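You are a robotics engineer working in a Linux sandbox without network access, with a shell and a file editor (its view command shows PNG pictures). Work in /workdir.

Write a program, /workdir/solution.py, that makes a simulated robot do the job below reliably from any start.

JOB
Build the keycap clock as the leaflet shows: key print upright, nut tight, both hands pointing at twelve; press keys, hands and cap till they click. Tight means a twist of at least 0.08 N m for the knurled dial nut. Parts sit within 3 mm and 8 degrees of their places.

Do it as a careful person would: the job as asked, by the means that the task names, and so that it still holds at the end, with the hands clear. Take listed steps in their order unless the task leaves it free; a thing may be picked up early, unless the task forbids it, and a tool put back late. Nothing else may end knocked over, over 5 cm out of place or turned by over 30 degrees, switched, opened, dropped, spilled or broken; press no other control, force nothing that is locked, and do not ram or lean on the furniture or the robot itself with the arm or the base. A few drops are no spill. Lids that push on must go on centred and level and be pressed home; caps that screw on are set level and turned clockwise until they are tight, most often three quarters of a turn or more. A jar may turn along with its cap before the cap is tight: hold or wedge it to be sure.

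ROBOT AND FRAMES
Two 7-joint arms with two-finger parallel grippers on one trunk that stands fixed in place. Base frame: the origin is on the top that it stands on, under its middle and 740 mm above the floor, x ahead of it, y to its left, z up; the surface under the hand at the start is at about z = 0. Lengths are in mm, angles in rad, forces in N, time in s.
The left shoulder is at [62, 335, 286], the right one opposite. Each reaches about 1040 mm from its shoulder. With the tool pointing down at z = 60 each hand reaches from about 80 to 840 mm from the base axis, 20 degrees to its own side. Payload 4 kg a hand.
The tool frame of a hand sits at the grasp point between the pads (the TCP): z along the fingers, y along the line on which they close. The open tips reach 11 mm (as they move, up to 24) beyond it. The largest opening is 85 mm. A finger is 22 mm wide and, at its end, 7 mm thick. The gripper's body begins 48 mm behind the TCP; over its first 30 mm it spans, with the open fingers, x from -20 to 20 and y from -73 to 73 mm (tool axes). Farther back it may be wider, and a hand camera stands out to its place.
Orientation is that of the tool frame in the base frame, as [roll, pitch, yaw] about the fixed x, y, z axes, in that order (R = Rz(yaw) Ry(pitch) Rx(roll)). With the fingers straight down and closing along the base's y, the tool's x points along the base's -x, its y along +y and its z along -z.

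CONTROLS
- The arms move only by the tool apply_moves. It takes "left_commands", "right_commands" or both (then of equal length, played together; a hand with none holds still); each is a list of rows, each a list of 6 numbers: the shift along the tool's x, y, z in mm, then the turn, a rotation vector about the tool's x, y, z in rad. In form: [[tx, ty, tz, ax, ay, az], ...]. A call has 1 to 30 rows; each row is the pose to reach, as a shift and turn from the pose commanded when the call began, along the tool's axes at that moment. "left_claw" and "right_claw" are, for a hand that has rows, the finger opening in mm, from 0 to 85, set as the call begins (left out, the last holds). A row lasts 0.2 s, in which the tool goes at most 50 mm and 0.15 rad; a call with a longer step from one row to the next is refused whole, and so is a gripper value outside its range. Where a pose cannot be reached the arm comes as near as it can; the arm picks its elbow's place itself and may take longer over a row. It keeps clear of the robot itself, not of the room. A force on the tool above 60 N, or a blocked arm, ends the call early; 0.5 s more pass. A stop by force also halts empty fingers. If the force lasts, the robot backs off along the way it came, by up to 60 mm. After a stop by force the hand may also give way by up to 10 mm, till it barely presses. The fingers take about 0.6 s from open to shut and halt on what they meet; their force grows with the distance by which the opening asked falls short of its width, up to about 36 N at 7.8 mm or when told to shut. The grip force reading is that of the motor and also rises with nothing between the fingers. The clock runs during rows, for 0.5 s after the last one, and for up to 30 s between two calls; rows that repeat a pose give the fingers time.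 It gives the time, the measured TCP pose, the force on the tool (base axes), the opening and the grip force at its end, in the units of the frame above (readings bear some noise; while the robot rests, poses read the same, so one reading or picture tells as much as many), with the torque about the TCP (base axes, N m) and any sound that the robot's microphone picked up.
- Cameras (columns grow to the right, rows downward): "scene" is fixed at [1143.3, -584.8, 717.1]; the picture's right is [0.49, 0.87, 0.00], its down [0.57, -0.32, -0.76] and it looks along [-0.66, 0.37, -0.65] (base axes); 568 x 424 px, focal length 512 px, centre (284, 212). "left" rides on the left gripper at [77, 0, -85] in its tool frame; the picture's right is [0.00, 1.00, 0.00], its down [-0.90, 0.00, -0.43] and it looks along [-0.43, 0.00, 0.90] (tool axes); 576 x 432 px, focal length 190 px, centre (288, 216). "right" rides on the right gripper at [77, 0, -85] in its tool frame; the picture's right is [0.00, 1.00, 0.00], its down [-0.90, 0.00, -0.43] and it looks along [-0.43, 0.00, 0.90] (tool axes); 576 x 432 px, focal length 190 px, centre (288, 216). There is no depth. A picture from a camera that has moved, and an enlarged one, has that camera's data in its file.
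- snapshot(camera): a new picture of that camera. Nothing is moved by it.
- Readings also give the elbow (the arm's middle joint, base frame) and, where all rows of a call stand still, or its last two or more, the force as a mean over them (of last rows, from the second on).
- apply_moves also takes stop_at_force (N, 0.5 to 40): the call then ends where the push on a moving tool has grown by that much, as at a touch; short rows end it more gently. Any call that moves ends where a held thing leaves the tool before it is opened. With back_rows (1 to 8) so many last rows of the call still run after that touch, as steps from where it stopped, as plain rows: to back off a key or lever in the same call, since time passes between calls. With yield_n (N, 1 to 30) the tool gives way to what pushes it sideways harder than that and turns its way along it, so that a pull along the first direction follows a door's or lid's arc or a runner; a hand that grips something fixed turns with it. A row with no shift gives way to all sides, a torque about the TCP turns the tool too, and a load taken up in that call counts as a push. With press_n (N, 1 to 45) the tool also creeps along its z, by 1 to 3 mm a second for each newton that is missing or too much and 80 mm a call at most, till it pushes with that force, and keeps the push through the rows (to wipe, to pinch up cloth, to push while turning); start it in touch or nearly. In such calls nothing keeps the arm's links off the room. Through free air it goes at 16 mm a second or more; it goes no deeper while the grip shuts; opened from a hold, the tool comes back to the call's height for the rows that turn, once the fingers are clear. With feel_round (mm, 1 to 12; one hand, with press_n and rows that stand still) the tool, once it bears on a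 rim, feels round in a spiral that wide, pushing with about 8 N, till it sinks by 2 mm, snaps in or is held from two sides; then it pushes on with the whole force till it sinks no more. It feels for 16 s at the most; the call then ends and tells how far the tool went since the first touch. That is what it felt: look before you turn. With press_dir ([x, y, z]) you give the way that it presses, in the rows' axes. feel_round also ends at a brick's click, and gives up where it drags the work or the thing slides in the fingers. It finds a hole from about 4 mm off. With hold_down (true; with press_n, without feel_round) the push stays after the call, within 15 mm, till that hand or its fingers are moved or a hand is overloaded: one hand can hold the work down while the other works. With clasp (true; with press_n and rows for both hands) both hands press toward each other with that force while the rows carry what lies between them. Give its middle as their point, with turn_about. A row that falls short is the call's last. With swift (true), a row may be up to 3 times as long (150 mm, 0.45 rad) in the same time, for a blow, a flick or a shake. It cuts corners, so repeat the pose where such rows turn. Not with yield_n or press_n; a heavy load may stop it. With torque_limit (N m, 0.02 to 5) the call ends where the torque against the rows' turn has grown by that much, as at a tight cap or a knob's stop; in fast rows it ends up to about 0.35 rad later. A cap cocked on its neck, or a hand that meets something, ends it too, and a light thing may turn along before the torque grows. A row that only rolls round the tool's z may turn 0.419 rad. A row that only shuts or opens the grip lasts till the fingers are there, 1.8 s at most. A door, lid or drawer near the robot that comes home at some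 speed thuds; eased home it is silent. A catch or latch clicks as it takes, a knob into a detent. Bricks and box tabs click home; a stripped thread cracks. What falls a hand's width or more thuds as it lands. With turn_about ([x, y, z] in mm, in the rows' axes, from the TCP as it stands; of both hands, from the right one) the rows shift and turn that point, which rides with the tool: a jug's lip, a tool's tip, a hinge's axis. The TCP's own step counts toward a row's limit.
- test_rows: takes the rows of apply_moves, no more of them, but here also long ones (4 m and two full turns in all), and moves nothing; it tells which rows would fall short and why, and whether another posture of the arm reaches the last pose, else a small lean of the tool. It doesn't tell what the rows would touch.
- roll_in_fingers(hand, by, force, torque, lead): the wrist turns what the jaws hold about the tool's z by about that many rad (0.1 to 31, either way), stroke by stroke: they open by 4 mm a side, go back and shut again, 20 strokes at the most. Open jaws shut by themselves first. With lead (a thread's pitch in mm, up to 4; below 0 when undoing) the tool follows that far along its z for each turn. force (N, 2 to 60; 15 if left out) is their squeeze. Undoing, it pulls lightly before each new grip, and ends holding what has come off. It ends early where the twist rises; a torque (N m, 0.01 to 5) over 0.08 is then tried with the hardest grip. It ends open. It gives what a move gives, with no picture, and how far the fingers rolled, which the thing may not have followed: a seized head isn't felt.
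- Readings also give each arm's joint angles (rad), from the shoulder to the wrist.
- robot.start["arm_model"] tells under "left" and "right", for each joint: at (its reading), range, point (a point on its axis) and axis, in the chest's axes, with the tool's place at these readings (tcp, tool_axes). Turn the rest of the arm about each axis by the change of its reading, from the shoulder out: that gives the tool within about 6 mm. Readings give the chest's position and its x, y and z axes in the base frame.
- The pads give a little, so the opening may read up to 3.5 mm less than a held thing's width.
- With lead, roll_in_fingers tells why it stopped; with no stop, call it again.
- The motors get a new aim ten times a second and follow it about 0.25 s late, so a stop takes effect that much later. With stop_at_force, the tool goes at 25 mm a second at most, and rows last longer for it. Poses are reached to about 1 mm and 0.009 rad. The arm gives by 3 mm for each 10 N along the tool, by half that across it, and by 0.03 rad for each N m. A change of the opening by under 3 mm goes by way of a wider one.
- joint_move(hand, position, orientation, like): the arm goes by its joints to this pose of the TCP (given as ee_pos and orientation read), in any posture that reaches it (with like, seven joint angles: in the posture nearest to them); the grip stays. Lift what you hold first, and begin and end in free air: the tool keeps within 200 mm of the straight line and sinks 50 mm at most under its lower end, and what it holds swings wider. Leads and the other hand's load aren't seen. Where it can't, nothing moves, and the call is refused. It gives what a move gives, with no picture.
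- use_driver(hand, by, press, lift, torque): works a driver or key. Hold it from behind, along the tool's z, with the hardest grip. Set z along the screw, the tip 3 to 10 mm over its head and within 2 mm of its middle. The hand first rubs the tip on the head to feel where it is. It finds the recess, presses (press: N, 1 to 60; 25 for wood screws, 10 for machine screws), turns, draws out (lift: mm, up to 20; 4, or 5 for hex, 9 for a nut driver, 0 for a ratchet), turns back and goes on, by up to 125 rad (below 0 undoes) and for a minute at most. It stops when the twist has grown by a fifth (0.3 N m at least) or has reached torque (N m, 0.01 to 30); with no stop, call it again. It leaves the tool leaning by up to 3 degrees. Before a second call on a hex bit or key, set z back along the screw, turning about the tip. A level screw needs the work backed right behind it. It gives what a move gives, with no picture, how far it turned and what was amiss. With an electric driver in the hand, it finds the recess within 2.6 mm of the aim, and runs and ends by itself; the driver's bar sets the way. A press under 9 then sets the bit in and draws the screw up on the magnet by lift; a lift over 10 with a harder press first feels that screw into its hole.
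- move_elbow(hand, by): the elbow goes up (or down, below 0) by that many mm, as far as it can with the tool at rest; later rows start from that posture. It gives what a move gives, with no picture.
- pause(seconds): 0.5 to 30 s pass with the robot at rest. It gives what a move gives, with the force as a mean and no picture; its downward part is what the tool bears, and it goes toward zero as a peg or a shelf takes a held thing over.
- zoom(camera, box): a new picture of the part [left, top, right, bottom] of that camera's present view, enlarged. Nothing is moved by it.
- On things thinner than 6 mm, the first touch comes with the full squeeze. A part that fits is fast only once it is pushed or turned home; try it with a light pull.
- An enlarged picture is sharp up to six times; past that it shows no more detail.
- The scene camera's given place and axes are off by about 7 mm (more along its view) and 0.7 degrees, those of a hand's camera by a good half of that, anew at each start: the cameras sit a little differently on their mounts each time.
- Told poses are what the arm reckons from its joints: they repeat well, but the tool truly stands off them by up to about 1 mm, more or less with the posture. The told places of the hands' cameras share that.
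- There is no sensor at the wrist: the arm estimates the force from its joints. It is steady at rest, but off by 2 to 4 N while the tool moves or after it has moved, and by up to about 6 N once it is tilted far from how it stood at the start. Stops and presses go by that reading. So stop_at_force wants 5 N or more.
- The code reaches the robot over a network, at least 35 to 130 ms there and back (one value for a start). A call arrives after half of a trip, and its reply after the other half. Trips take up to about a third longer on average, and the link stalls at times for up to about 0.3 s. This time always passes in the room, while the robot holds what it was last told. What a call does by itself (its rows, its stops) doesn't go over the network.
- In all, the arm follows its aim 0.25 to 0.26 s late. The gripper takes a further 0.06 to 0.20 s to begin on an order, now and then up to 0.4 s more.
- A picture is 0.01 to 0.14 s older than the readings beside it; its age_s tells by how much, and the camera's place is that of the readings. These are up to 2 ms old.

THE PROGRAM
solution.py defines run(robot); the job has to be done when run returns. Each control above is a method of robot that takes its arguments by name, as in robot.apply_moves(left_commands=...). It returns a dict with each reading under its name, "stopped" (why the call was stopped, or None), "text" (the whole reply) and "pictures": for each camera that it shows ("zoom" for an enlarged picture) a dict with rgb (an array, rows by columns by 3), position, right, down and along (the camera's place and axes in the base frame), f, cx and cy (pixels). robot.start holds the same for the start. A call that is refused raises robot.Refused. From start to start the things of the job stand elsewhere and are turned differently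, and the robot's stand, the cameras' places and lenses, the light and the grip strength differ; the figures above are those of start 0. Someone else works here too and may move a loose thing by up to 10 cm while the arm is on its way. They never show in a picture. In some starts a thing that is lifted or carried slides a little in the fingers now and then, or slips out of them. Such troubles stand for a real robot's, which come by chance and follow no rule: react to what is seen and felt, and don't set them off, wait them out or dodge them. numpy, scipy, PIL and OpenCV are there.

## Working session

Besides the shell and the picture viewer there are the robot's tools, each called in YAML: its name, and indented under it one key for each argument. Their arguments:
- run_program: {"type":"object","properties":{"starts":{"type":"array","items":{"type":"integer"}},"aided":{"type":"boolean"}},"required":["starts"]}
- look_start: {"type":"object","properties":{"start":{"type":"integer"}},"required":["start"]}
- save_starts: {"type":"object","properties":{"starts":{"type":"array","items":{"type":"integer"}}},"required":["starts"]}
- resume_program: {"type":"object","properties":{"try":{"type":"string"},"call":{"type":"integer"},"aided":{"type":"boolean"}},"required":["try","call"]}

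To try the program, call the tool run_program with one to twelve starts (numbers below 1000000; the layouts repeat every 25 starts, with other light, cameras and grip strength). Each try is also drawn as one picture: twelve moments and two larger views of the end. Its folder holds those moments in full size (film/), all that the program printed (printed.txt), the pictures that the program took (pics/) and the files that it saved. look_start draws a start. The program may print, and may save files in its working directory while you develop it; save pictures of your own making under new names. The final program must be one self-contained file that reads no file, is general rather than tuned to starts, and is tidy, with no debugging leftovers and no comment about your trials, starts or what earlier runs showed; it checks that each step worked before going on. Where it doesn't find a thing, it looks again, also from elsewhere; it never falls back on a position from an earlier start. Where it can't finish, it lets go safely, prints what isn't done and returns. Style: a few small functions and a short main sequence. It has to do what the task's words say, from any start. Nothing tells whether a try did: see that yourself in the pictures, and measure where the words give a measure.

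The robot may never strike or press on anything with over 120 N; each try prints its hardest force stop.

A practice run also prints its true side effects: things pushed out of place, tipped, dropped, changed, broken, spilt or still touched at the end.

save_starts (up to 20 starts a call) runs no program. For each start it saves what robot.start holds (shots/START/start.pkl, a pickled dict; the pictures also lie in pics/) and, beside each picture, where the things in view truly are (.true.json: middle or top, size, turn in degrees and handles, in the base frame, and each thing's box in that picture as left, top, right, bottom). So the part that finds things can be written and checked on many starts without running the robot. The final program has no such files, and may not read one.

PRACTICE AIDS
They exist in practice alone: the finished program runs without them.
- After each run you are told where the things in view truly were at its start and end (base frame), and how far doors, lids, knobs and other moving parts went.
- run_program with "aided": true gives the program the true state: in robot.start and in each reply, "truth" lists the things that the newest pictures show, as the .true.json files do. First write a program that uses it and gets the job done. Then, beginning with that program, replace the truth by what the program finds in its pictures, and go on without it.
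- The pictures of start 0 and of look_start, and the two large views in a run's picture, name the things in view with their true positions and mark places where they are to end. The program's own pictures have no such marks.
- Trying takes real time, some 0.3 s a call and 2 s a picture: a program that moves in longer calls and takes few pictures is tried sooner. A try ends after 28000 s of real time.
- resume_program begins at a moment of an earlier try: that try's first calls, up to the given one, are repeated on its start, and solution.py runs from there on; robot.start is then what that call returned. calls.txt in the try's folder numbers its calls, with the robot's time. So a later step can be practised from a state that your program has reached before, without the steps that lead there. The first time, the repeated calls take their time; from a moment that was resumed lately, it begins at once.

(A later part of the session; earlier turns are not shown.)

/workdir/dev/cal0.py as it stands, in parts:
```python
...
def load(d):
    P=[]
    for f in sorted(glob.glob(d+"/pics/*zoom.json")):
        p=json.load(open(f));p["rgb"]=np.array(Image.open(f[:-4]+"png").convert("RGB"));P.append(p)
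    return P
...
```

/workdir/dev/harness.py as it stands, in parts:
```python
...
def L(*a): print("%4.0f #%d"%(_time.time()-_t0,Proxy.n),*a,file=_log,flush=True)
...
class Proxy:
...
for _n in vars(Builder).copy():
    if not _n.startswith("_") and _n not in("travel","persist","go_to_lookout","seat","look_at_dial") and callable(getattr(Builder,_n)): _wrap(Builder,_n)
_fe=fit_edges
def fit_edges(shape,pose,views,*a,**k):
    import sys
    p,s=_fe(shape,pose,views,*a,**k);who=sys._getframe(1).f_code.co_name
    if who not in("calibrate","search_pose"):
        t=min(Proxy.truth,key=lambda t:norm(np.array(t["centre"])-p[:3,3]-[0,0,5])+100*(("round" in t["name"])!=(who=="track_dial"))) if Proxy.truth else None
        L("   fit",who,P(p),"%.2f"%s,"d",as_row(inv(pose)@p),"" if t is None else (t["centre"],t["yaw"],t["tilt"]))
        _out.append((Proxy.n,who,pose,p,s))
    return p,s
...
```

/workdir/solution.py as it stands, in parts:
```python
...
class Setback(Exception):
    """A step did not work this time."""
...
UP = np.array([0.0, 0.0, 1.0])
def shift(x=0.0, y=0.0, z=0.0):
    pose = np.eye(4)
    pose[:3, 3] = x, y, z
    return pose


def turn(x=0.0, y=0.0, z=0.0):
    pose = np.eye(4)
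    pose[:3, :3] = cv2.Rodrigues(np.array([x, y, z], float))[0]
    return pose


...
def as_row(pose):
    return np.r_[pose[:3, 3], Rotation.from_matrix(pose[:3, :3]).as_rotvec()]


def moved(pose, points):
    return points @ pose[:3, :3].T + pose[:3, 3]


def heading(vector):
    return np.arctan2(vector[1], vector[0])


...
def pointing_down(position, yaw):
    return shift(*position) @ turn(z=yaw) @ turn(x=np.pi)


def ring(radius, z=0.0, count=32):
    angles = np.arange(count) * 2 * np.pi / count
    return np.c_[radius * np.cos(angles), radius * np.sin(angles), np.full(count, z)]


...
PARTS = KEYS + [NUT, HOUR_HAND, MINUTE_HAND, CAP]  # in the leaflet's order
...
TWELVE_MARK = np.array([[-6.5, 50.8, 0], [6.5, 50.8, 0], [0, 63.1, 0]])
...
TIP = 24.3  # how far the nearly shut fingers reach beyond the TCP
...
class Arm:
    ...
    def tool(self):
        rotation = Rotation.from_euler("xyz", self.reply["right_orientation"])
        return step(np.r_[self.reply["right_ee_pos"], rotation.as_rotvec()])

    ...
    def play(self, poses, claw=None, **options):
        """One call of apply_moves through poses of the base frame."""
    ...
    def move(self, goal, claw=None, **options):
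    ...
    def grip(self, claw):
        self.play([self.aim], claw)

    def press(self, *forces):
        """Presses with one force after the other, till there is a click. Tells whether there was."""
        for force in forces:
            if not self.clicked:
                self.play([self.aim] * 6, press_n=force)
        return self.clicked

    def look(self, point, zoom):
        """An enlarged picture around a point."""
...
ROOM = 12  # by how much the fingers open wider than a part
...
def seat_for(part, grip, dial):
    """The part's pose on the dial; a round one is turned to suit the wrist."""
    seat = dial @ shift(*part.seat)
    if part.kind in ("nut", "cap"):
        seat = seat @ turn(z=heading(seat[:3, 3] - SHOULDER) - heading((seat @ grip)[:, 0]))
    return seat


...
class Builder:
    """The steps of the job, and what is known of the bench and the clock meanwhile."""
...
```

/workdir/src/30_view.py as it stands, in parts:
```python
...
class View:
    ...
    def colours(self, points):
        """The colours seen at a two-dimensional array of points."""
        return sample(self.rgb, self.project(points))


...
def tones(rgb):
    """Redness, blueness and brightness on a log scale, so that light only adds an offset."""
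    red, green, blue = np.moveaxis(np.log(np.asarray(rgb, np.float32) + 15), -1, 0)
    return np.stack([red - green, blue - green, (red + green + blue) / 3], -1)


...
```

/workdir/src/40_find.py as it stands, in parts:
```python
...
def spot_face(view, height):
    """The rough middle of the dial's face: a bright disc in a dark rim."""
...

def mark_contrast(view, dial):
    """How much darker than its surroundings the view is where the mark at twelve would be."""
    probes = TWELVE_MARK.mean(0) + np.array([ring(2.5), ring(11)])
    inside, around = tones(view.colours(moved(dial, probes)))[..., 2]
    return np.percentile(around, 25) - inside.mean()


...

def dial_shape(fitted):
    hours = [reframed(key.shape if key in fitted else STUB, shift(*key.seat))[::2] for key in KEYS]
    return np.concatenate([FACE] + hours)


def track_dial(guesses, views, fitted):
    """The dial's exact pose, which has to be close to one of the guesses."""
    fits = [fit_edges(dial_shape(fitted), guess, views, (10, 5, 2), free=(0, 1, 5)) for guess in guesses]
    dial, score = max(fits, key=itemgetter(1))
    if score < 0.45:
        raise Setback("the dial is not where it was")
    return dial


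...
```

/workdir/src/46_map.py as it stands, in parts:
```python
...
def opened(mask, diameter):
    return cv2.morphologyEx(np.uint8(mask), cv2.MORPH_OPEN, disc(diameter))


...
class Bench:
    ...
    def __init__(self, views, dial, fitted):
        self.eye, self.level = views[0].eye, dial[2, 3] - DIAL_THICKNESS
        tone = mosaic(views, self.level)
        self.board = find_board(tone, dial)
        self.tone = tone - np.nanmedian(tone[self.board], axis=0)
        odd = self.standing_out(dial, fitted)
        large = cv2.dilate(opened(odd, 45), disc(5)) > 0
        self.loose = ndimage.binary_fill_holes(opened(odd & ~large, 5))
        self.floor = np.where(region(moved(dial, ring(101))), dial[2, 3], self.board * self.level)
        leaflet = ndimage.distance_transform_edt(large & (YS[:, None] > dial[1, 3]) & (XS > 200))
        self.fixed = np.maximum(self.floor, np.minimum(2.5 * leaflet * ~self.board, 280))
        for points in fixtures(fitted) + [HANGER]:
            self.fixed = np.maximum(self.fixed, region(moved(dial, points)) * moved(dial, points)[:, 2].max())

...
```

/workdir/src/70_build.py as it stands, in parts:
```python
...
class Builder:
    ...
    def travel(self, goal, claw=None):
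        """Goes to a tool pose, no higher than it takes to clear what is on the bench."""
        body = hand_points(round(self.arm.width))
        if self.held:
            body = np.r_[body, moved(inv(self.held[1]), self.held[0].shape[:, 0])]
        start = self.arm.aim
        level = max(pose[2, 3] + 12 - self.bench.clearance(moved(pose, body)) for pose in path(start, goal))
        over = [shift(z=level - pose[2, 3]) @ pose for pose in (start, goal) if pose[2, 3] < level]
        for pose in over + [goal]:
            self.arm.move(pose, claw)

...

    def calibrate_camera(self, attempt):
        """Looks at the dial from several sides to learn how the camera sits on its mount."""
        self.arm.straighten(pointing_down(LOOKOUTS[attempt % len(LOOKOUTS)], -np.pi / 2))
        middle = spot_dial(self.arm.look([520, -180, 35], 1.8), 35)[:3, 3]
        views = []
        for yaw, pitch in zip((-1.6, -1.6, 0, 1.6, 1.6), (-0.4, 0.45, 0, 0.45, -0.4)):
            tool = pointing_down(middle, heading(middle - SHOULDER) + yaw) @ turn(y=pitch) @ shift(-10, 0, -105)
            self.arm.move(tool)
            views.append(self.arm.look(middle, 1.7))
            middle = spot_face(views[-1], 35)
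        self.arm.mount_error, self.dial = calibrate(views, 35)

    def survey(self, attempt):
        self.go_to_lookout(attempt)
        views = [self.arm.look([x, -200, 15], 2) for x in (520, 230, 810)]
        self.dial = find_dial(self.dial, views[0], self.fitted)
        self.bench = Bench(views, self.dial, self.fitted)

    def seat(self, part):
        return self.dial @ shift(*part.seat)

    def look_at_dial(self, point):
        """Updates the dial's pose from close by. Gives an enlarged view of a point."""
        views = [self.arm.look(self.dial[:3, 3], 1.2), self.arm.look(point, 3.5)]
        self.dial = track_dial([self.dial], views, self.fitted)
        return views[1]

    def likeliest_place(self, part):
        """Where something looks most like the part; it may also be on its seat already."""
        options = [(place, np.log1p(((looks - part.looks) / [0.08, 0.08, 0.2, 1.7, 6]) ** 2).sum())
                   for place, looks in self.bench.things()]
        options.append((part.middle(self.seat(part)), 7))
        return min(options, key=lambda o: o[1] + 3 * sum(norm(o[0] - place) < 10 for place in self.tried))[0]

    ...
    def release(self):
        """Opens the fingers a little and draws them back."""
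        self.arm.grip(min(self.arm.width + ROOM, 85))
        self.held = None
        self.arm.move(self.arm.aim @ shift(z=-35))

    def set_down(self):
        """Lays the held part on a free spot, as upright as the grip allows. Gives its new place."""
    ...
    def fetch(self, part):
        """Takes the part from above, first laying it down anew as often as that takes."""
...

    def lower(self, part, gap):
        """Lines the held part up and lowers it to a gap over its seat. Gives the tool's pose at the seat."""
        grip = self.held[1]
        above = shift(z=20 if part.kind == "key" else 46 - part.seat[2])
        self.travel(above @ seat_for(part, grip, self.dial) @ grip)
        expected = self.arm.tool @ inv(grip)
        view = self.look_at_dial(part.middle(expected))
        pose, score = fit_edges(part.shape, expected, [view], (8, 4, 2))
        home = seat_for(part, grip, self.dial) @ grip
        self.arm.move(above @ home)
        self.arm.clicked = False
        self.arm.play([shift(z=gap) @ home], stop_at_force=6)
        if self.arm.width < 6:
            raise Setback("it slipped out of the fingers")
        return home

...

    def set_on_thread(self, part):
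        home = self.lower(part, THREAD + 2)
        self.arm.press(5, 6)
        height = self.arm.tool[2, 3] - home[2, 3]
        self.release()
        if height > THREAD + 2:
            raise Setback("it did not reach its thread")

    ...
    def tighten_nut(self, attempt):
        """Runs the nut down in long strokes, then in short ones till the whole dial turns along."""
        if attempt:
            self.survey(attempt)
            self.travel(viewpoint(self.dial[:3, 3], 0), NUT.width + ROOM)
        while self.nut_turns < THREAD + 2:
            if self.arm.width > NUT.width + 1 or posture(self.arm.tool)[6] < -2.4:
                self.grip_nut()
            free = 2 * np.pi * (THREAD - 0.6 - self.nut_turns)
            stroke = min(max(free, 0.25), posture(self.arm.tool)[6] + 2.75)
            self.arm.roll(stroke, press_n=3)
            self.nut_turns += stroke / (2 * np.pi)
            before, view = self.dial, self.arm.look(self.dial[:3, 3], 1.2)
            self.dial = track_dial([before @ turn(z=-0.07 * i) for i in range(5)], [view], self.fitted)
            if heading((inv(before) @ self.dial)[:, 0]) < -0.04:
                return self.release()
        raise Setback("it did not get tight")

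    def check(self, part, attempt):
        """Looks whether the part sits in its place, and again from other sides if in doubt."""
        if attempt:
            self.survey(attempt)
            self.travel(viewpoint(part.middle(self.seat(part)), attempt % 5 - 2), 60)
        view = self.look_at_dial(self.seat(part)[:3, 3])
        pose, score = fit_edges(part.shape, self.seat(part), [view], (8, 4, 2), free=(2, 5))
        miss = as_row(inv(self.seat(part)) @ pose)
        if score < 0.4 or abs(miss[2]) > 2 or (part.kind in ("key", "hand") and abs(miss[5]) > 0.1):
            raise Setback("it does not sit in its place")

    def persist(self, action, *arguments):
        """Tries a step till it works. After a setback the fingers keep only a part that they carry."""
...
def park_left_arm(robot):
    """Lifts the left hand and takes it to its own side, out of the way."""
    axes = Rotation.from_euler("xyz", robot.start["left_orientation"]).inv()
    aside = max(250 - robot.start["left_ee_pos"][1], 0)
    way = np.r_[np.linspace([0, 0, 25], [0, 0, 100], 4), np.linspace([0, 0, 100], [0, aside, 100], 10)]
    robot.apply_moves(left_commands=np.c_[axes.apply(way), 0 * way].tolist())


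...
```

View /workdir/runs/016_start11/film.png

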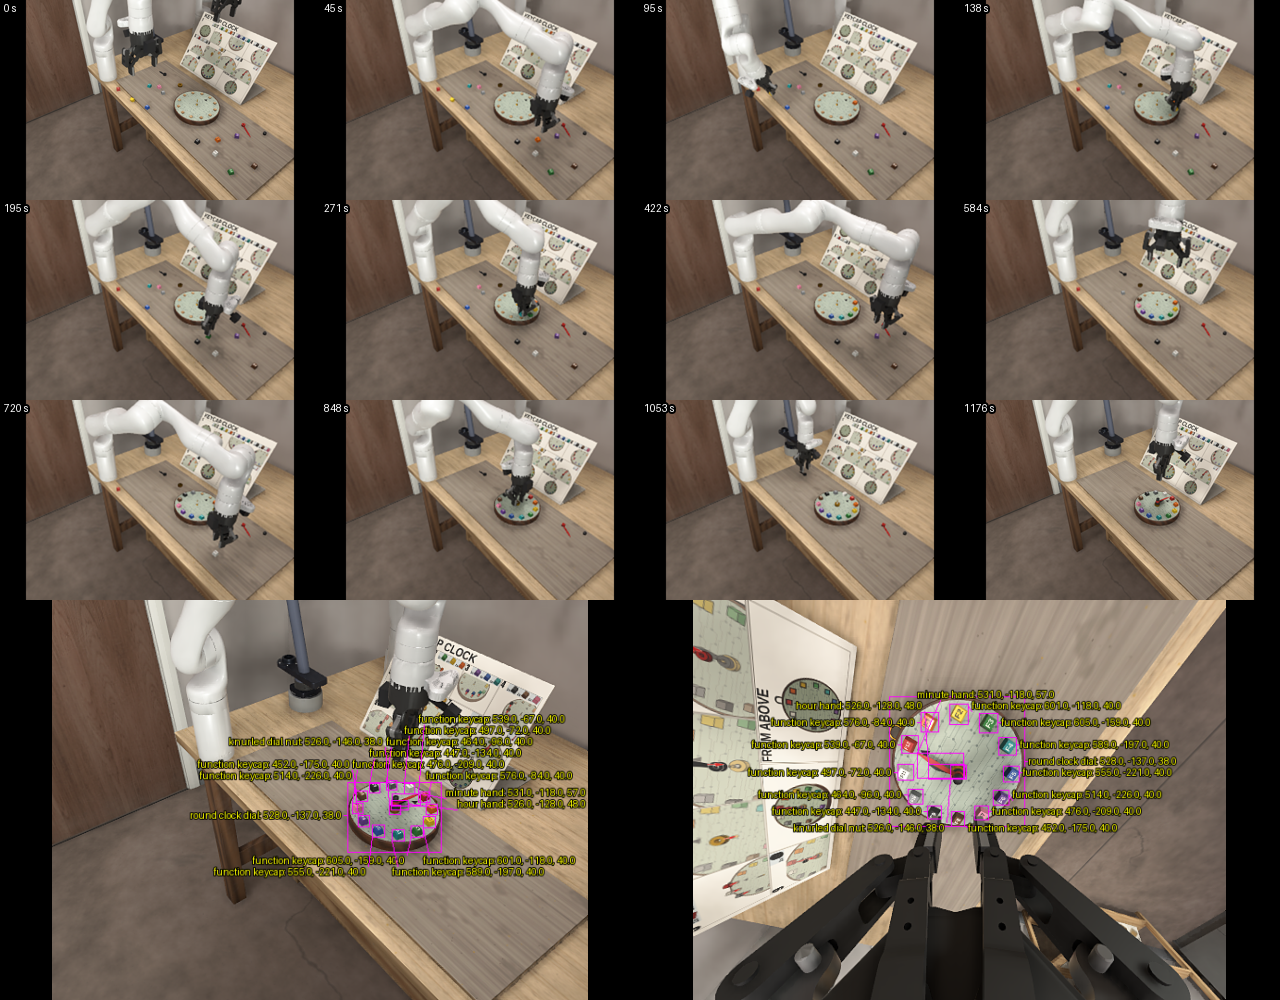

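```bash
cd /workdir && n=$(grep -m1 "choose_grip (hour" runs/016_start11/log.txt | awk '{print substr($2,2)}'); ./lg 016 11 $n $((n+20)) | cut -c1-190; echo; ./lg 016 0 130 141 | cut -c1-190
```

```text
#723 search_pose (hour hand,[238.32 -96.86 15.38],(-)) -> ([238.0 -97.2 8.7 | yaw 92.1 tilt 0.6],0.91)
#723 inspect (hour hand,[238.32 -96.86 15.38]) -> [238.0 -97.2 9.4 | yaw 92.1 tilt 0.0]
#723 choose_grip (hour hand,[238.0 -97.2 9.4 | yaw 92.1 tilt 0.0],[526.4 -146.7 33.4 | yaw -8.9 tilt 0.0],-) -> ([238.0 -97.2 34.9 | yaw 2.1 tilt 180.0],[0.0 -0.0 25.5 | yaw -90.0 tilt 180.0
#724 19 {c30.0} t 1052.5 [238.0, -97.0, 63.2] F [0.1, -1.8, -0.9] M 0.09 w 29.5 
#725 fit pick [238.3 -97.1 9.4 | yaw 0.0 tilt 0.0] 0.85 d [0.3 0.01 0. 0. 0. 0. ] ([220.0, -98.0, 13.0], 92.0, 0)
#726 2 {sf12} t 1054.5 [238.0, -97.9, 35.4] F [0.9, -0.2, -0.3] M -0.01 w 29.5 
#727 1 {c0.0} t 1055.5 [238.1, -97.9, 35.4] F [1.5, 0.1, 0.2] M -0.03 w 18.0 
#728 3 {} t 1056.6 [238.1, -97.4, 103.7] F [1.6, -0.3, 0.4] M -0.02 w 18.0 
#729 14 {} t 1060.2 [526.3, -145.5, 104.9] F [-0.5, -0.3, -0.2] M 0.01 w 17.6 
#731 fit track_dial [526.3 -146.7 33.4 | yaw -8.9 tilt 0.0] 0.68 d [-0.12 -0.02 0. 0. 0. -0. ] ([528.0, -137.0, 38.0], -9.0, 0)
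#731 fit lower [526.3 -144.1 77.6 | yaw -10.8 tilt 0.8] 0.60 d [-0.3 1.34 -1.82 -0. 0.02 -0.03] ([525.0, -127.0, 83.0], 2.0, 2)
#732 2 {} t 1061.5 [526.5, -145.6, 104.9] F [-1.5, -0.5, -1.5] M 0.0 w 17.6 
#733 1 {sf6} t 1063.3 [526.0, -146.3, 72.2] F [1.0, -0.8, 1.4] M 0.13 w 17.6 
#733 lower (hour hand,3) -> [526.3 -146.7 69.1 | yaw -98.9 tilt 180.0]
#734 6 {p5} t 1065.1 [526.6, -146.1, 68.7] F [-0.9, -1.6, 5.1] M -0.03 w 17.6 TEXT ['heard: snap']
#735 1 {c29.6} t 1066.5 [526.5, -146.1, 68.5] F [1.0, -0.6, 1.6] M 0.13 w 29.5 
#736 2 {} t 1067.5 [526.3, -146.6, 102.3] F [1.3, -1.6, 0.6] M 0.03 w 29.5 
#738 fit track_dial [526.4 -146.6 33.4 | yaw -9.0 tilt 0.0] 0.74 d [ 0.03 0.06 0. 0. 0. -0. ] ([528.0, -137.0, 38.0], -9.0, 0)
#738 fit check [526.4 -146.6 43.3 | yaw -9.2 tilt 0.0] 0.65 d [-0. 0. -0.25 0. 0. -0. ] ([526.0, -147.0, 38.0], -17.0, 0)
#739 2 {} t 1068.7 [526.3, -146.7, 138.7] F [0.4, 0.4, -0.7] M 0.01 w 29.5 
#740 8 {c85.0} t 1070.9 [519.6, -175.9, 380.0] F [1.0, -0.1, -0.4] M -0.02 w 85.3 
#741 . joint 0 {} t 1071.8 [520.2, -175.1, 380.1] F [0.9, -0.6, 0.0] M 0.06 w 85.3 

#130 1 {c29.1} t 218.0 [607.4, -141.2, 57.8] F [2.0, -1.3, 1.1] M -0.07 w 29.7 
#131 2 {} t 219.0 [607.6, -141.4, 86.1] F [-0.3, -0.5, -0.7] M 0.0 w 29.7 
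#132 1 {} t 219.8 [607.9, -140.8, 92.2] F [0.6, -0.5, 1.0] M -0.02 w 29.7 
#133 2 {c1.0} t 220.9 [607.2, -141.3, 80.9] F [0.2, 0.2, 0.6] M 0.02 w 0.0 
#134 1 {sf6} t 221.8 [607.5, -141.3, 72.6] F [0.3, -0.3, 1.1] M 0.16 w 0.0 
#135 6 {p5} t 223.7 [608.3, -141.0, 70.4] F [-0.1, -0.6, 4.7] M 0.06 w 0.0 
#136 6 {p8} t 225.5 [608.6, -140.7, 70.3] F [-1.7, -0.6, 8.1] M 0.02 w 0.0 
#137 6 {p11} t 227.3 [608.4, -140.7, 70.4] F [-3.0, -1.4, 10.0] M 0.05 w 0.0 TEXT ['heard: snap']
#138 1 {c12.0} t 229.0 [607.5, -140.7, 69.3] F [-0.2, 0.2, 0.2] M 0.05 w 13.6 
#139 2 {} t 230.1 [608.6, -140.5, 93.8] F [-0.8, -0.1, 0.8] M -0.08 w 11.9 STOP stopped in row 2 (right hand): the held thing left the tool; the commanded pose is now the measured one 
#139 SETBACK in release (-) stopped in row 2 (right hand): the held thing left the tool; the commanded pose is now the measured one
#140 1 {c23.9} t 231.1 [608.6, -140.5, 93.7] F [-0.8, 0.0, 0.6] M -0.09 w 24.1 
#141 2 {} t 232.1 [607.8, -140.0, 129.2] F [0.0, -0.1, 0.0] M -0.01 w 24.1 
```

```bash
cd /workdir && for s in 0 2 3 6 8 11; do n=$(grep -m1 "tighten_nut" runs/016_start$s/log.txt | awk '{print substr($2,2)}'); echo "== $s strokes $(grep -c "'press_n': 3}" runs/016_start$s/log.txt)"; grep "'press_n': 3}" runs/016_start$s/log.txt | sed -E 's/.* ([0-9.]+)\] F \[.*, (-?[0-9.]+)\] M (-?[0-9.]+) w ([0-9.]+).*/\1|\3/' | tr '\n' ' '; echo; done
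```

```text
== 0 strokes 24
63.2|-0.04 62.9|0.05 61.2|-0.06 60.2|0.0 59.6|0.18 58.6|-0.01 59.2|-0.09 59.1|0.14 59.1|-0.05 59.0|0.0 58.9|0.08 58.9|0.1 58.7|0.0 58.7|-0.12 58.6|0.03 58.5|-0.04 58.5|-0.07 58.4|0.01 58.4|0.04 58.3|0.04 58.2|0.23 58.2|0.03 58.2|0.34 58.2|0.2 
== 2 strokes 30
64.8|-0.02 64.0|-0.1 63.4|-0.11 61.6|-0.07 61.3|-0.1 60.2|0.01 59.9|-0.11 59.9|-0.11 59.8|0.0 59.8|-0.04 59.7|-0.06 59.7|-0.03 59.7|-0.16 60.0|-0.05 60.0|-0.08 59.9|-0.03 59.9|0.0 59.9|-0.02 59.8|-0.07 59.8|-0.18 59.8|0.0 59.7|0.12 59.4|0.08 59.2|0.45 58.2|-0.09 57.8|0.48 57.1|0.26 56.8|-0.03 56.9|0.23 57.2|0.33 
== 3 strokes 42
63.9|0.07 62.6|0.11 62.7|0.01 60.9|0.1 60.3|0.08 59.0|0.05 59.3|0.05 59.2|0.14 59.2|-0.02 59.1|0.0 59.1|-0.07 59.0|0.14 59.0|0.07 58.9|0.04 58.8|0.13 58.6|0.02 58.5|0.16 58.5|0.12 58.4|-0.01 58.3|0.23 58.3|0.17 58.3|0.06 58.2|0.18 57.7|0.22 56.9|0.2 58.6|0.3 57.6|0.34 57.1|0.05 57.1|0.06 56.8|0.4 57.1|0.21 57.1|0.01 57.1|0.32 57.0|0.08 57.1|-0.08 56.9|0.35 56.8|0.17 56.9|0.02 56.8|0.3 56.8|0.13 56.9|0.09 57.0|0.2 
== 6 strokes 25
63.7|0.05 62.6|0.14 62.6|0.01 61.7|0.09 60.2|0.09 59.7|0.03 59.4|0.22 59.3|0.12 59.3|0.04 59.3|0.13 59.2|0.03 59.1|0.02 59.0|-0.01 58.9|0.14 58.9|0.15 58.8|0.05 58.7|0.1 58.7|0.14 58.6|0.03 58.5|0.15 58.4|0.06 58.3|0.21 58.2|0.37 57.9|0.22 59.4|0.42 
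== 8 strokes 31
64.3|-0.16 63.9|0.11 62.6|-0.03 62.3|-0.03 61.3|0.15 60.6|-0.06 59.7|0.16 59.7|-0.05 59.6|-0.02 59.6|0.05 59.6|0.02 59.5|-0.11 59.5|-0.07 59.4|-0.08 59.4|0.03 59.4|0.13 59.4|0.09 59.3|-0.11 59.3|0.02 59.2|0.13 59.2|0.13 59.2|0.14 58.9|0.15 58.6|0.18 59.2|0.31 58.7|0.04 58.5|-0.03 58.2|0.01 57.8|0.33 57.4|-0.05 57.3|0.25 
== 11 strokes 30
65.4|-0.01 63.4|0.1 62.6|-0.02 61.6|0.04 61.0|0.13 60.3|0.01 60.8|0.07 60.8|0.03 60.7|0.0 60.7|0.12 60.6|-0.06 60.6|0.17 60.5|-0.12 60.5|0.11 60.5|-0.15 60.4|0.01 60.4|0.1 60.4|0.12 60.2|-0.02 60.2|0.08 60.1|0.12 59.8|0.25 59.5|0.1 59.1|-0.18 58.6|0.08 58.5|-0.14 58.0|0.27 57.1|0.06 57.0|-0.09 57.1|0.3 
```

```bash
cd /workdir && f(){ ./lg 016 $1 $2 $3 | grep -E "likeliest|search_pose|SETB|set_down|fit pick|fit lower" | cut -c1-150; echo; }; f 3 94 120; f 6 50 92; f 6 295 336; f 8 632 672; f 8 718 748; f 11 170 236; f 11 372 422
```

```text
#97 likeliest_place (key F3) -> [ 824.94 -329.05 6. ]
#102 search_pose (key F3,[ 824.94 -329.05 6. ],(-)) -> ([817.6 -333.5 12.1 | yaw 9.3 tilt 172.9],0.20)
#102 SETBACK in inspect (key F3,[ 824.94 -329.05 6. ]) it was not found
#111 likeliest_place (key F3) -> [ 800.82 -350.6 6. ]
#116 search_pose (key F3,[ 800.82 -350.6 6. ],(-)) -> ([802.0 -349.8 -0.2 | yaw 11.6 tilt 1.1],0.92)
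#119 fit pick [802.2 -350.0 0.0 | yaw 0.0 tilt 0.0] 0.88 d [ 0.18 -0.05 0. 0. 0. 0. ] ([802.0, -351.0, 7.0], -78.0, 0)

#52 likeliest_place (key F2) -> [ 276.41 -226.25 15.28]
#57 search_pose (key F2,[ 276.41 -226.25 15.28],(-)) -> ([275.9 -227.9 8.7 | yaw 5.5 tilt 0.4],0.91)
#59 fit pick [275.6 -227.4 9.3 | yaw 0.0 tilt 0.0] 0.02 d [-0.29 0.47 0. 0. 0. 0. ] ([318.0, -190.0, 16.0], -108.0, 0)
#59 SETBACK in pick (key F2,[275.9 -227.9 9.3 | yaw -84.5 tilt 0.0],[276.5 -227.8 36.5 | yaw 5.5 tilt 170.0],[-0.0 0.6 27.2 | yaw 90.0 tilt 170.0]) it
#67 likeliest_place (key F2) -> [ 999.43 -353.09 6. ]
#73 search_pose (key F2,[ 999.43 -353.09 6. ],(-)) -> ([1006.0 -365.4 -4.4 | yaw -180.0 tilt 22.9],0.23)
#73 SETBACK in inspect (key F2,[ 999.43 -353.09 6. ]) it was not found
#82 likeliest_place (key F2) -> [ 181.67 -214.13 15.28]
#87 search_pose (key F2,[ 181.67 -214.13 15.28],(-)) -> ([179.6 -216.6 8.2 | yaw 40.3 tilt 0.5],0.97)
#89 fit pick [180.3 -215.9 9.3 | yaw 0.0 tilt 0.0] 0.74 d [0.65 0.8 0. 0. 0. 0. ] ([180.0, -217.0, 16.0], -50.0, 0)

#295 likeliest_place (key F8) -> [ 793.75 -183.52 15.28]
#300 search_pose (key F8,[ 793.75 -183.52 15.28],(-)) -> ([798.8 -182.5 8.9 | yaw 26.0 tilt 1.3],0.92)
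#302 fit pick [799.0 -182.9 9.3 | yaw 0.0 tilt 0.0] 0.87 d [ 0.21 -0.24 0. 0. 0. 0. ] ([799.0, -184.0, 16.0], 26.0, 0)
#306 SETBACK in set_down (-) stopped in row 6 (right hand): the held thing left the tool; the commanded pose is now the measured one
#314 likeliest_place (key F8) -> [ 999.4 -355.72 6. ]
#319 search_pose (key F8,[ 999.4 -355.72 6. ],(-)) -> ([1000.3 -365.3 -4.2 | yaw 179.8 tilt 22.4],0.29)
#319 SETBACK in inspect (key F8,[ 999.4 -355.72 6. ]) it was not found
#328 likeliest_place (key F8) -> [ 727.31 -203.65 15.28]
#333 search_pose (key F8,[ 727.31 -203.65 15.28],(-)) -> ([730.5 -200.6 9.0 | yaw 15.6 tilt 1.0],0.79)
#335 fit pick [730.9 -201.0 9.3 | yaw 0.0 tilt 0.0] 0.82 d [ 0.35 -0.25 0. 0. 0. 0. ] ([730.0, -203.0, 16.0], 16.0, 0)

#632 likeliest_place (hour hand) -> [ 227.02 -115.93 15.34]
#638 search_pose (hour hand,[ 227.02 -115.93 15.34],(-)) -> ([226.3 -114.4 9.0 | yaw -100.1 tilt 0.1],0.92)
#640 fit pick [227.0 -113.4 9.3 | yaw 0.0 tilt 0.0] 0.09 d [0.74 1.1 0. 0. 0. 0. ] ([295.0, -114.0, 13.0], -94.0, 0)
#640 SETBACK in pick (hour hand,[226.3 -114.5 9.3 | yaw -100.1 tilt 0.0],[232.2 -115.5 34.8 | yaw -10.1 tilt 180.0],[-0.0 6.0 25.5 | yaw 90.0 tilt 180
#648 likeliest_place (hour hand) -> [ 999.83 -343.7 6. ]
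#654 search_pose (hour hand,[ 999.83 -343.7 6. ],(-)) -> ([1012.4 -357.1 4.3 | yaw -104.9 tilt 3.0],0.11)
#654 SETBACK in inspect (hour hand,[ 999.83 -343.7 6. ]) it was not found
#663 likeliest_place (hour hand) -> [ 277.77 -115.66 15.34]
#669 search_pose (hour hand,[ 277.77 -115.66 15.34],(-)) -> ([276.4 -113.7 8.7 | yaw -93.4 tilt 0.9],0.93)
#671 fit pick [276.6 -113.4 9.3 | yaw 0.0 tilt 0.0] 0.89 d [0.12 0.26 0. 0. 0. 0. ] ([295.0, -114.0, 13.0], -94.0, 0)

#718 SETBACK in survey (0) the dial is not in sight
#725 likeliest_place (cap) -> [ 999.54 -352.08 6. ]
#731 search_pose (cap,[ 999.54 -352.08 6. ],(-)) -> ([1009.4 -354.4 11.7 | yaw 20.4 tilt 37.5],0.15)
#731 SETBACK in inspect (cap,[ 999.54 -352.08 6. ]) it was not found
#740 likeliest_place (cap) -> [841.31 -96.97 15.34]
#745 search_pose (cap,[841.31 -96.97 15.34],(-)) -> ([843.1 -96.2 9.0 | yaw 57.9 tilt 2.4],0.94)
#747 fit pick [843.2 -96.3 9.3 | yaw 0.0 tilt 0.0] 0.84 d [-0.06 0.15 0. 0. 0. 0. ] ([597.0, -122.0, 40.0], -9.0, 0)

#175 fit lower [593.7 -190.9 49.5 | yaw -0.2 tilt 4.9] 0.75 d [-0.6 -1.7 -3.99 -0.03 0.08 0.01] ([594.0, -190.0, 58.0], -1.0, 6)
#180 SETBACK in press_on (key F4) it does not go on
#193 set_down (-) -> [ 415. -243. 15.38]
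#199 likeliest_place (key F4) -> [ 661.84 -274.94 15.38]
#204 search_pose (key F4,[ 661.84 -274.94 15.38],(-)) -> ([663.3 -274.9 9.0 | yaw 7.9 tilt 1.2],0.86)
#204 SETBACK in inspect (key F4,[ 661.84 -274.94 15.38]) the print is not the expected one
#213 likeliest_place (key F4) -> [ 189.23 -343.69 6. ]
#218 search_pose (key F4,[ 189.23 -343.69 6. ],(-)) -> ([188.4 -345.4 -0.1 | yaw 158.8 tilt 0.6],0.85)
#218 SETBACK in inspect (key F4,[ 189.23 -343.69 6. ]) the print is not the expected one
#227 likeliest_place (key F4) -> [ 594.45 -189.01 39.88]
#232 search_pose (key F4,[ 594.45 -189.01 39.88],(-)) -> ([594.1 -188.6 34.5 | yaw 1.9 tilt 1.7],0.82)
#234 fit pick [594.2 -189.4 33.4 | yaw 0.0 tilt 0.0] 0.80 d [-0.09 -0.68 0. 0. 0. 0. ] ([594.0, -189.0, 41.0], 1.0, 0)

#376 fit lower [456.5 -182.7 53.8 | yaw -2.1 tilt 14.7] 0.59 d [ 0.53 3.48 0.71 0.23 -0.11 -0.01] ([456.0, -186.0, 56.0], -1.0, 6)
#381 SETBACK in press_on (key F8) it does not go on
#394 set_down (-) -> [ 414. -241. 15.38]
#400 likeliest_place (key F8) -> [ 661.82 -275.07 15.38]
#405 search_pose (key F8,[ 661.82 -275.07 15.38],(-)) -> ([663.5 -275.1 9.1 | yaw 8.2 tilt 1.6],0.78)
#405 SETBACK in inspect (key F8,[ 661.82 -275.07 15.38]) the print is not the expected one
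#414 likeliest_place (key F8) -> [ 456.48 -185.83 39.88]
#419 search_pose (key F8,[ 456.48 -185.83 39.88],(-)) -> ([455.4 -186.2 34.0 | yaw 0.3 tilt 1.3],0.82)
#421 fit pick [455.0 -186.3 33.4 | yaw 0.0 tilt 0.0] 0.83 d [-0.37 0.08 0. 0. 0. 0. ] ([456.0, -187.0, 41.0], 0.0, 0)
```

```bash
cd /workdir && python - <<'EOF'
import pickle,numpy as np
m=pickle.load(open("runs/016_start11/out.pkl","rb"))[0]
open("dev/x.py","w").write(f'''
def T(): L("TRUTH",[(t["name"][:6],t["centre"],t["yaw"],t["tilt"]) for t in Proxy.truth if "key" not in t["name"]])
def main(robot):
    robot.start["pictures"]=robot.snapshot(camera="right")["pictures"]
    b=Builder(robot);a=b.arm;a.mount_error=np.array({m.tolist()})
    b.dial=shift(526.4,-146.6,33.4)@turn(z=np.radians(-9));b.fitted=PARTS[:14]
    home=pointing_down([526.4,-146.6,69.1],np.radians(-98.9+11))
    a.move(home);a.grip(0);a.look(b.dial[:3,3],1.2);T()
    for i in range(4):
        a.move(a.aim@turn(z=0.05));a.look(b.dial[:3,3],1.2);T()
    for i in range(6):
        a.play([shift(z=1.5)@a.aim]*3);a.look(b.dial[:3,3],1.2);T()
''')
EOF
cat src/*.py dev/harness.py dev/x.py > solution.py
```

```text
(no output)
```

resume_program:
  try: "016_start11"
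  call: 736
  aided: true

```text
start 11: the program ran to its end; ended at 1082 s after 24 calls; force stops 0; side effects: clock hour is still touched; picture: runs/017_start11/film.png
truly, at the start (base frame, mm): round clock dial middle [525.0, -138.0, 38.0], turned -1.0 degrees; function keycap middle [704.0, -205.0, 16.0], turned 79.0 degrees; function keycap middle [300.0, -337.0, 8.0], turned -164.0 degrees; function keycap middle [829.0, -276.0, 16.0], turned 158.0 degrees; function keycap middle [269.0, -217.0, 16.0], turned -155.0 degrees; function keycap middle [389.0, -315.0, 16.0], turned 10.0 degrees; function keycap middle [738.0, -133.0, 16.0], turned -52.0 degrees; function keycap middle [305.0, -184.0, 16.0], turned 2.0 degrees; function keycap middle [864.0, -193.0, 16.0], turned -176.0 degrees; function keycap middle [663.0, -275.0, 16.0], turned -82.0 degrees; function keycap middle [352.0, -197.0, 16.0], turned -109.0 degrees; function keycap middle [744.0, -261.0, 16.0], turned 1.0 degrees; function keycap middle [189.0, -346.0, 7.0], turned -21.0 degrees; knurled dial nut middle [356.0, -95.0, 14.0], turned -1.0 degrees; hour hand middle [219.0, -98.0, 13.0], turned 92.0 degrees; minute hand middle [741.0, -77.0, 13.0], turned -116.0 degrees
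truly, at the end (base frame, mm): round clock dial middle [527.0, -137.0, 45.0], turned -9.0 degrees; function keycap middle [576.0, -84.0, 46.0], turned -9.0 degrees; function keycap middle [601.0, -118.0, 46.0], turned -9.0 degrees; function keycap middle [605.0, -159.0, 46.0], turned -9.0 degrees; function keycap middle [588.0, -197.0, 46.0], turned -10.0 degrees; function keycap middle [554.0, -221.0, 47.0], turned -9.0 degrees; function keycap middle [513.0, -225.0, 47.0], turned -10.0 degrees; function keycap middle [475.0, -209.0, 47.0], turned -9.0 degrees; function keycap middle [451.0, -175.0, 47.0], turned -10.0 degrees; function keycap middle [447.0, -134.0, 46.0], turned -9.0 degrees; function keycap middle [464.0, -96.0, 46.0], turned -10.0 degrees; function keycap middle [539.0, -67.0, 46.0], turned -9.0 degrees; knurled dial nut middle [526.0, -146.0, 45.0], turned -17.0 degrees; hour hand middle [525.0, -128.0, 54.0], turned 2.0 degrees; minute hand middle [741.0, -77.0, 13.0], turned -116.0 degrees; centre cap middle [795.0, -35.0, 15.0], turned -53.0 degrees
```

```bash
cd /workdir && W=230 ./lg 017 11 0 30 | sed -E "s/\('(knurl|minut|centr)[^)]*\),? ?//g"
```

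```text
#2 3 {} t 1068.8 [526.5, -146.3, 68.5] F [0.4, 0.7, -0.7] M 0.03 w 29.5 
#3 1 {c0.0} t 1069.9 [526.5, -146.2, 68.7] F [0.5, 0.6, 0.0] M -0.05 w 18.0 
#4 TRUTH [('round ', [528.0, -137.0, 38.0], -9.0, 0), ('hour h', [526.0, -128.0, 48.0], 2.0, 0), ]
#5 2 {} t 1071.0 [526.5, -145.9, 68.7] F [1.6, -0.7, 0.6] M 0.07 w 18.0 
#6 TRUTH [('round ', [528.0, -137.0, 38.0], -9.0, 0), ('hour h', [526.0, -128.0, 48.0], 2.0, 0), ]
#7 2 {} t 1072.0 [526.5, -146.4, 68.8] F [1.6, 0.3, 0.8] M 0.17 w 18.0 
#8 TRUTH [('round ', [528.0, -137.0, 38.0], -9.0, 0), ('hour h', [526.0, -128.0, 48.0], 2.0, 0), ]
#9 2 {} t 1073.1 [526.5, -146.7, 68.7] F [-0.2, 1.2, 0.5] M 0.16 w 17.6 
#10 TRUTH [('round ', [528.0, -137.0, 38.0], -9.0, 0), ('hour h', [526.0, -128.0, 48.0], 2.0, 0), ]
#11 2 {} t 1074.1 [526.4, -146.5, 68.8] F [0.6, 0.8, -0.5] M 0.18 w 17.6 
#12 TRUTH [('round ', [528.0, -137.0, 38.0], -9.0, 0), ('hour h', [526.0, -128.0, 48.0], 2.0, 0), ]
#13 3 {} t 1075.4 [526.4, -146.5, 68.8] F [1.5, 0.9, -3.7] M 0.17 w 17.6 
#14 TRUTH [('round ', [528.0, -137.0, 38.0], -9.0, 0), ('hour h', [526.0, -128.0, 48.0], 2.0, 0), ]
#15 3 {} t 1076.6 [526.4, -146.1, 69.9] F [0.5, -0.3, -5.4] M 0.1 w 17.6 
#16 TRUTH [('round ', [528.0, -137.0, 39.0], -9.0, 0), ('hour h', [525.0, -128.0, 49.0], 2.0, 0), ]
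#17 3 {} t 1077.9 [526.2, -146.1, 71.0] F [0.3, -0.3, -5.5] M -0.07 w 17.6 
#18 TRUTH [('round ', [528.0, -137.0, 40.0], -9.0, 0), ('hour h', [525.0, -128.0, 50.0], 2.0, 0), ]
#19 3 {} t 1079.2 [526.2, -146.2, 72.2] F [0.9, -0.7, -5.7] M 0.04 w 17.6 
#20 TRUTH [('round ', [527.0, -137.0, 41.0], -9.0, 0), ('hour h', [525.0, -128.0, 51.0], 2.0, 0), ]
#21 3 {} t 1080.5 [526.1, -146.1, 73.7] F [1.2, -0.3, -5.5] M 0.1 w 17.6 
#22 TRUTH [('round ', [527.0, -137.0, 43.0], -9.0, 0), ('hour h', [525.0, -128.0, 53.0], 2.0, 0), ]
#23 3 {} t 1081.7 [526.0, -146.3, 75.6] F [0.2, -0.7, -6.3] M 0.14 w 17.6 
#24 TRUTH [('round ', [527.0, -137.0, 45.0], -9.0, 0), ('hour h', [525.0, -128.0, 54.0], 2.0, 0), ]
#24 END
```

```bash
cd /workdir && cat > dev/ed.py <<'EOF'
def sub(path, old, new):
    s=open(path).read(); assert s.count(old)==1,(path,old,s.count(old)); open(path,"w").write(s.replace(old,new))
def between(path, a, b, new):
    s=open(path).read(); i=s.index(a); j=s.index(b,i) if b else len(s); open(path,"w").write(s[:i]+new+s[j:])
EOF
PYTHONPATH=dev python - <<'EOF'
from ed import *
open("src/30_view.py","a").write('''

def fit_turned(shape, pose, angles, views, free):
    """The best of the fits that begin at a pose turned by each of some angles."""
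    fits = [fit_edges(shape, pose @ turn(z=angle), views, (10, 5, 2), free) for angle in angles]
    return max(fits, key=itemgetter(1))
''')
between("src/40_find.py","def mark_contrast","def dial_shape",'''def mark_contrast(view, dial, hidden):
    """How dark the place of the mark at twelve is against its surroundings, bar a hidden share of them."""
    probes = TWELVE_MARK.mean(0) + np.array([ring(2.5), ring(11)])
    inside, around = tones(view.colours(moved(dial, probes)))[..., 2]
    return np.quantile(around, hidden) - inside.mean()


def spot_dial(view, height, hidden=0.25):
    """The dial's rough pose, turned by the dark mark at twelve."""
    middle = shift(*spot_face(view, height))
    poses = [middle @ turn(z=yaw) for yaw in np.radians(range(360))]
    contrast = np.array([mark_contrast(view, pose, hidden) for pose in poses])
    if contrast.max() < 0.4:
        raise Setback("the dial is not in sight")
    return poses[ndimage.gaussian_filter1d(contrast, 2, mode="wrap").argmax()]


''')
between("src/40_find.py","def track_dial","def calibrate",'''def track_dial(guess, views, fitted, angles=(0,)):
    """The dial's exact pose, which has to be close to the guess."""
    dial, score = fit_turned(dial_shape(fitted), guess, angles, views, free=(0, 1, 5))
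    if score < 0.45:
        raise Setback("the dial is not where it was")
    return dial


def find_dial(last, view, fitted):
    """The dial's pose from a view of the whole bench, whether or not it has been moved."""
    with suppress(Setback):
        dial = track_dial(last, [view], fitted)
        if norm(dial - last) < 4 and mark_contrast(view, dial, 0.7) > 0.3:
            return dial
    rough = spot_dial(view, last[2, 3], 0.7)
    return track_dial(shift(z=last[2, 3] - rough[2, 3]) @ rough, [view], fitted, (-0.1, 0, 0.1))


''')
sub("src/46_map.py",'''        self.loose = ndimage.binary_fill_holes(opened(odd & ~large, 5))
''','''        rim = np.pad(np.zeros_like(odd[2:-2, 2:-2]), 2, constant_values=True)
        small = opened(odd & ~large, 5) > 0
        self.loose = ndimage.binary_fill_holes(small & ~ndimage.binary_propagation(rim, mask=small))
''')
B="src/70_build.py"
between(B,"    def look_at_dial","    def likeliest_place",'''    def look_at(self, part, pose):
        """Looks closely at a part on or over the dial. Gives how it is off the pose, and a score."""
        middle = moved(pose, part.shape[:, 0].mean(0))
        views = [self.arm.look(self.dial[:3, 3], 1.2), self.arm.look(middle, 3.3)]
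        self.dial = track_dial(self.dial, views, self.fitted)
        angles = np.arange(-0.8, 0.81, 0.05) if part.kind == "hand" else [0]
        seen, score = fit_turned(part.shape, pose, angles, views[1:], free=(0, 1, 5))
        return as_row(inv(pose) @ seen), score

''')
between(B,"    def lower","    def set_on_thread",'''    def line_up(self, part, height):
        """Brings the held part to a height over its seat. Gives the tool's pose for the seat."""
        for _ in range(4):
            grip = self.held[1]
            self.arm.move(shift(z=height) @ seat_for(part, grip, self.dial) @ grip, stop_at_force=6)
            miss, score = self.look_at(part, self.arm.tool @ inv(grip))
            if score < 0.3:
                raise Setback("it has shifted in the fingers")
            if part.kind != "hand" or abs(miss[5]) < 0.03:
                return seat_for(part, grip, self.dial) @ grip
            self.held = part, turn(z=-miss[5]) @ grip
        raise Setback("it could not be lined up")

    def lower(self, part, gap):
        """Lines the held part up and lowers it to a gap over its seat. Gives the tool's pose at the seat."""
        grip, height = self.held[1], 20 if part.kind == "key" else 46 - part.seat[2]
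        self.travel(shift(z=height) @ seat_for(part, grip, self.dial) @ grip)
        home = self.line_up(part, height)
        self.arm.move(shift(z=height) @ home)
        self.arm.clicked = False
        if part.kind == "hand":
            home = self.line_up(part, 7)
        self.arm.play([shift(z=gap) @ home], stop_at_force=6)
        if self.arm.width < 6:
            raise Setback("it slipped out of the fingers")
        return home

    def press_on(self, part):
        """Presses the part home, no harder than it takes to click: in the grip, or else from above."""
        home = self.lower(part, 3)
        if not self.arm.press(5, 7, 9) and self.arm.tool[2, 3] > home[2, 3] + 2.5:
            raise Setback("it does not go on")
        self.arm.press(11, 14)
        self.release()
        if not self.arm.clicked:
            top = pointing_down(moved(self.seat(part), (part.height + TIP) * UP), heading(home[:, 0]))
            self.arm.move(shift(z=12) @ top, 9 if part.kind == "hand" else 2)
            self.arm.play([shift(z=3) @ top], stop_at_force=6)
            self.arm.press(5, 8, 11, 14, 18, 22)
            self.arm.play([shift(z=25) @ top] * 2)
            self.arm.grip(part.width + ROOM)
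        if not self.arm.clicked:
            raise Setback("it did not click")

''')
sub(B,"track_dial([before @ turn(z=-0.07 * i) for i in range(5)], [view], self.fitted)","track_dial(before, [view], self.fitted, np.arange(0, -0.3, -0.07))")
between(B,"        view = self.look_at_dial(self.seat","            raise Setback(\"it does not sit",'''        miss, score = self.look_at(part, self.seat(part))
        if score < 0.4 or norm(miss[:2]) > 2.5 or (part.kind in ("key", "hand") and abs(miss[5]) > 0.13):
''')
sub(B,"        if self.held:\n            self.set_down()","        if self.held and self.arm.width > 6:\n            self.set_down()")
sub("dev/harness.py",'''_fe=fit_edges
def fit_edges(shape,pose,views,*a,**k):
    import sys
    p,s=_fe(shape,pose,views,*a,**k);who=sys._getframe(1).f_code.co_name
    if who not in("calibrate","search_pose"):''','''_fe=fit_edges;_ft=fit_turned
def fit_edges(*a,**k): return _fit(_fe,*a,**k)
def fit_turned(*a,**k): return _fit(_ft,*a,**k)
def _fit(f,shape,pose,*a,**k):
    import sys
    p,s=f(shape,pose,*a,**k);who=sys._getframe(2).f_code.co_name
    if who=="look_at": who=sys._getframe(3).f_code.co_name
    if who not in("calibrate","search_pose","fit_turned","<listcomp>"):''')
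sub("dev/harness.py",'"look_at_dial"','"look_at"')
sub("dev/harness.py",'norm(np.array(t["centre"])-p[:3,3]-[0,0,5])','norm(np.array(t["centre"])-moved(p,(shape[:,0].min(0)+shape[:,0].max(0))/2))')
EOF
cat > dev/x.py <<'EOF'
def main(robot):
    b=Builder(robot);a=b.arm
    park_left_arm(robot);b.persist(b.calibrate_camera)
    def cycle(part,attempt):
        b.survey(attempt)
        if b.held: b.set_down();b.survey(attempt)
        b.fetch(part);grip=b.held[1];w=a.width
        b.travel(shift(z=46-part.seat[2])@seat_for(part,grip,b.dial)@grip)
        e=a.tool@inv(grip);miss,score=b.look_at(part,e)
        c=(part.shape[:,0].min(0)+part.shape[:,0].max(0))/2
        for t in Proxy.truth:
            if part.name.replace("cap","e cap") in t["name"]:
                L("SLIDE",part.name,"w",w,a.width,"d",moved(inv(e),np.array(t["centre"]))-c,"yaw %.0f"%((t["yaw"]-np.degrees(heading(e[:,0]))+180)%360-180),"tilt",t["tilt"],"| fit",miss[:2],"%.1f %.2f"%(np.degrees(miss[5]),score))
        b.set_down();b.tried.clear()
    for k in range(8):
        for part in PARTS[12+(k%2):]:
            try: b.persist(cycle,part)
            except Setback: b.tried.clear()
EOF
cat src/*.py dev/harness.py dev/x.py > solution.py; python -m pyflakes solution.py 2>&1 | head
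```

```text
python3.13: No module named pyflakes
```

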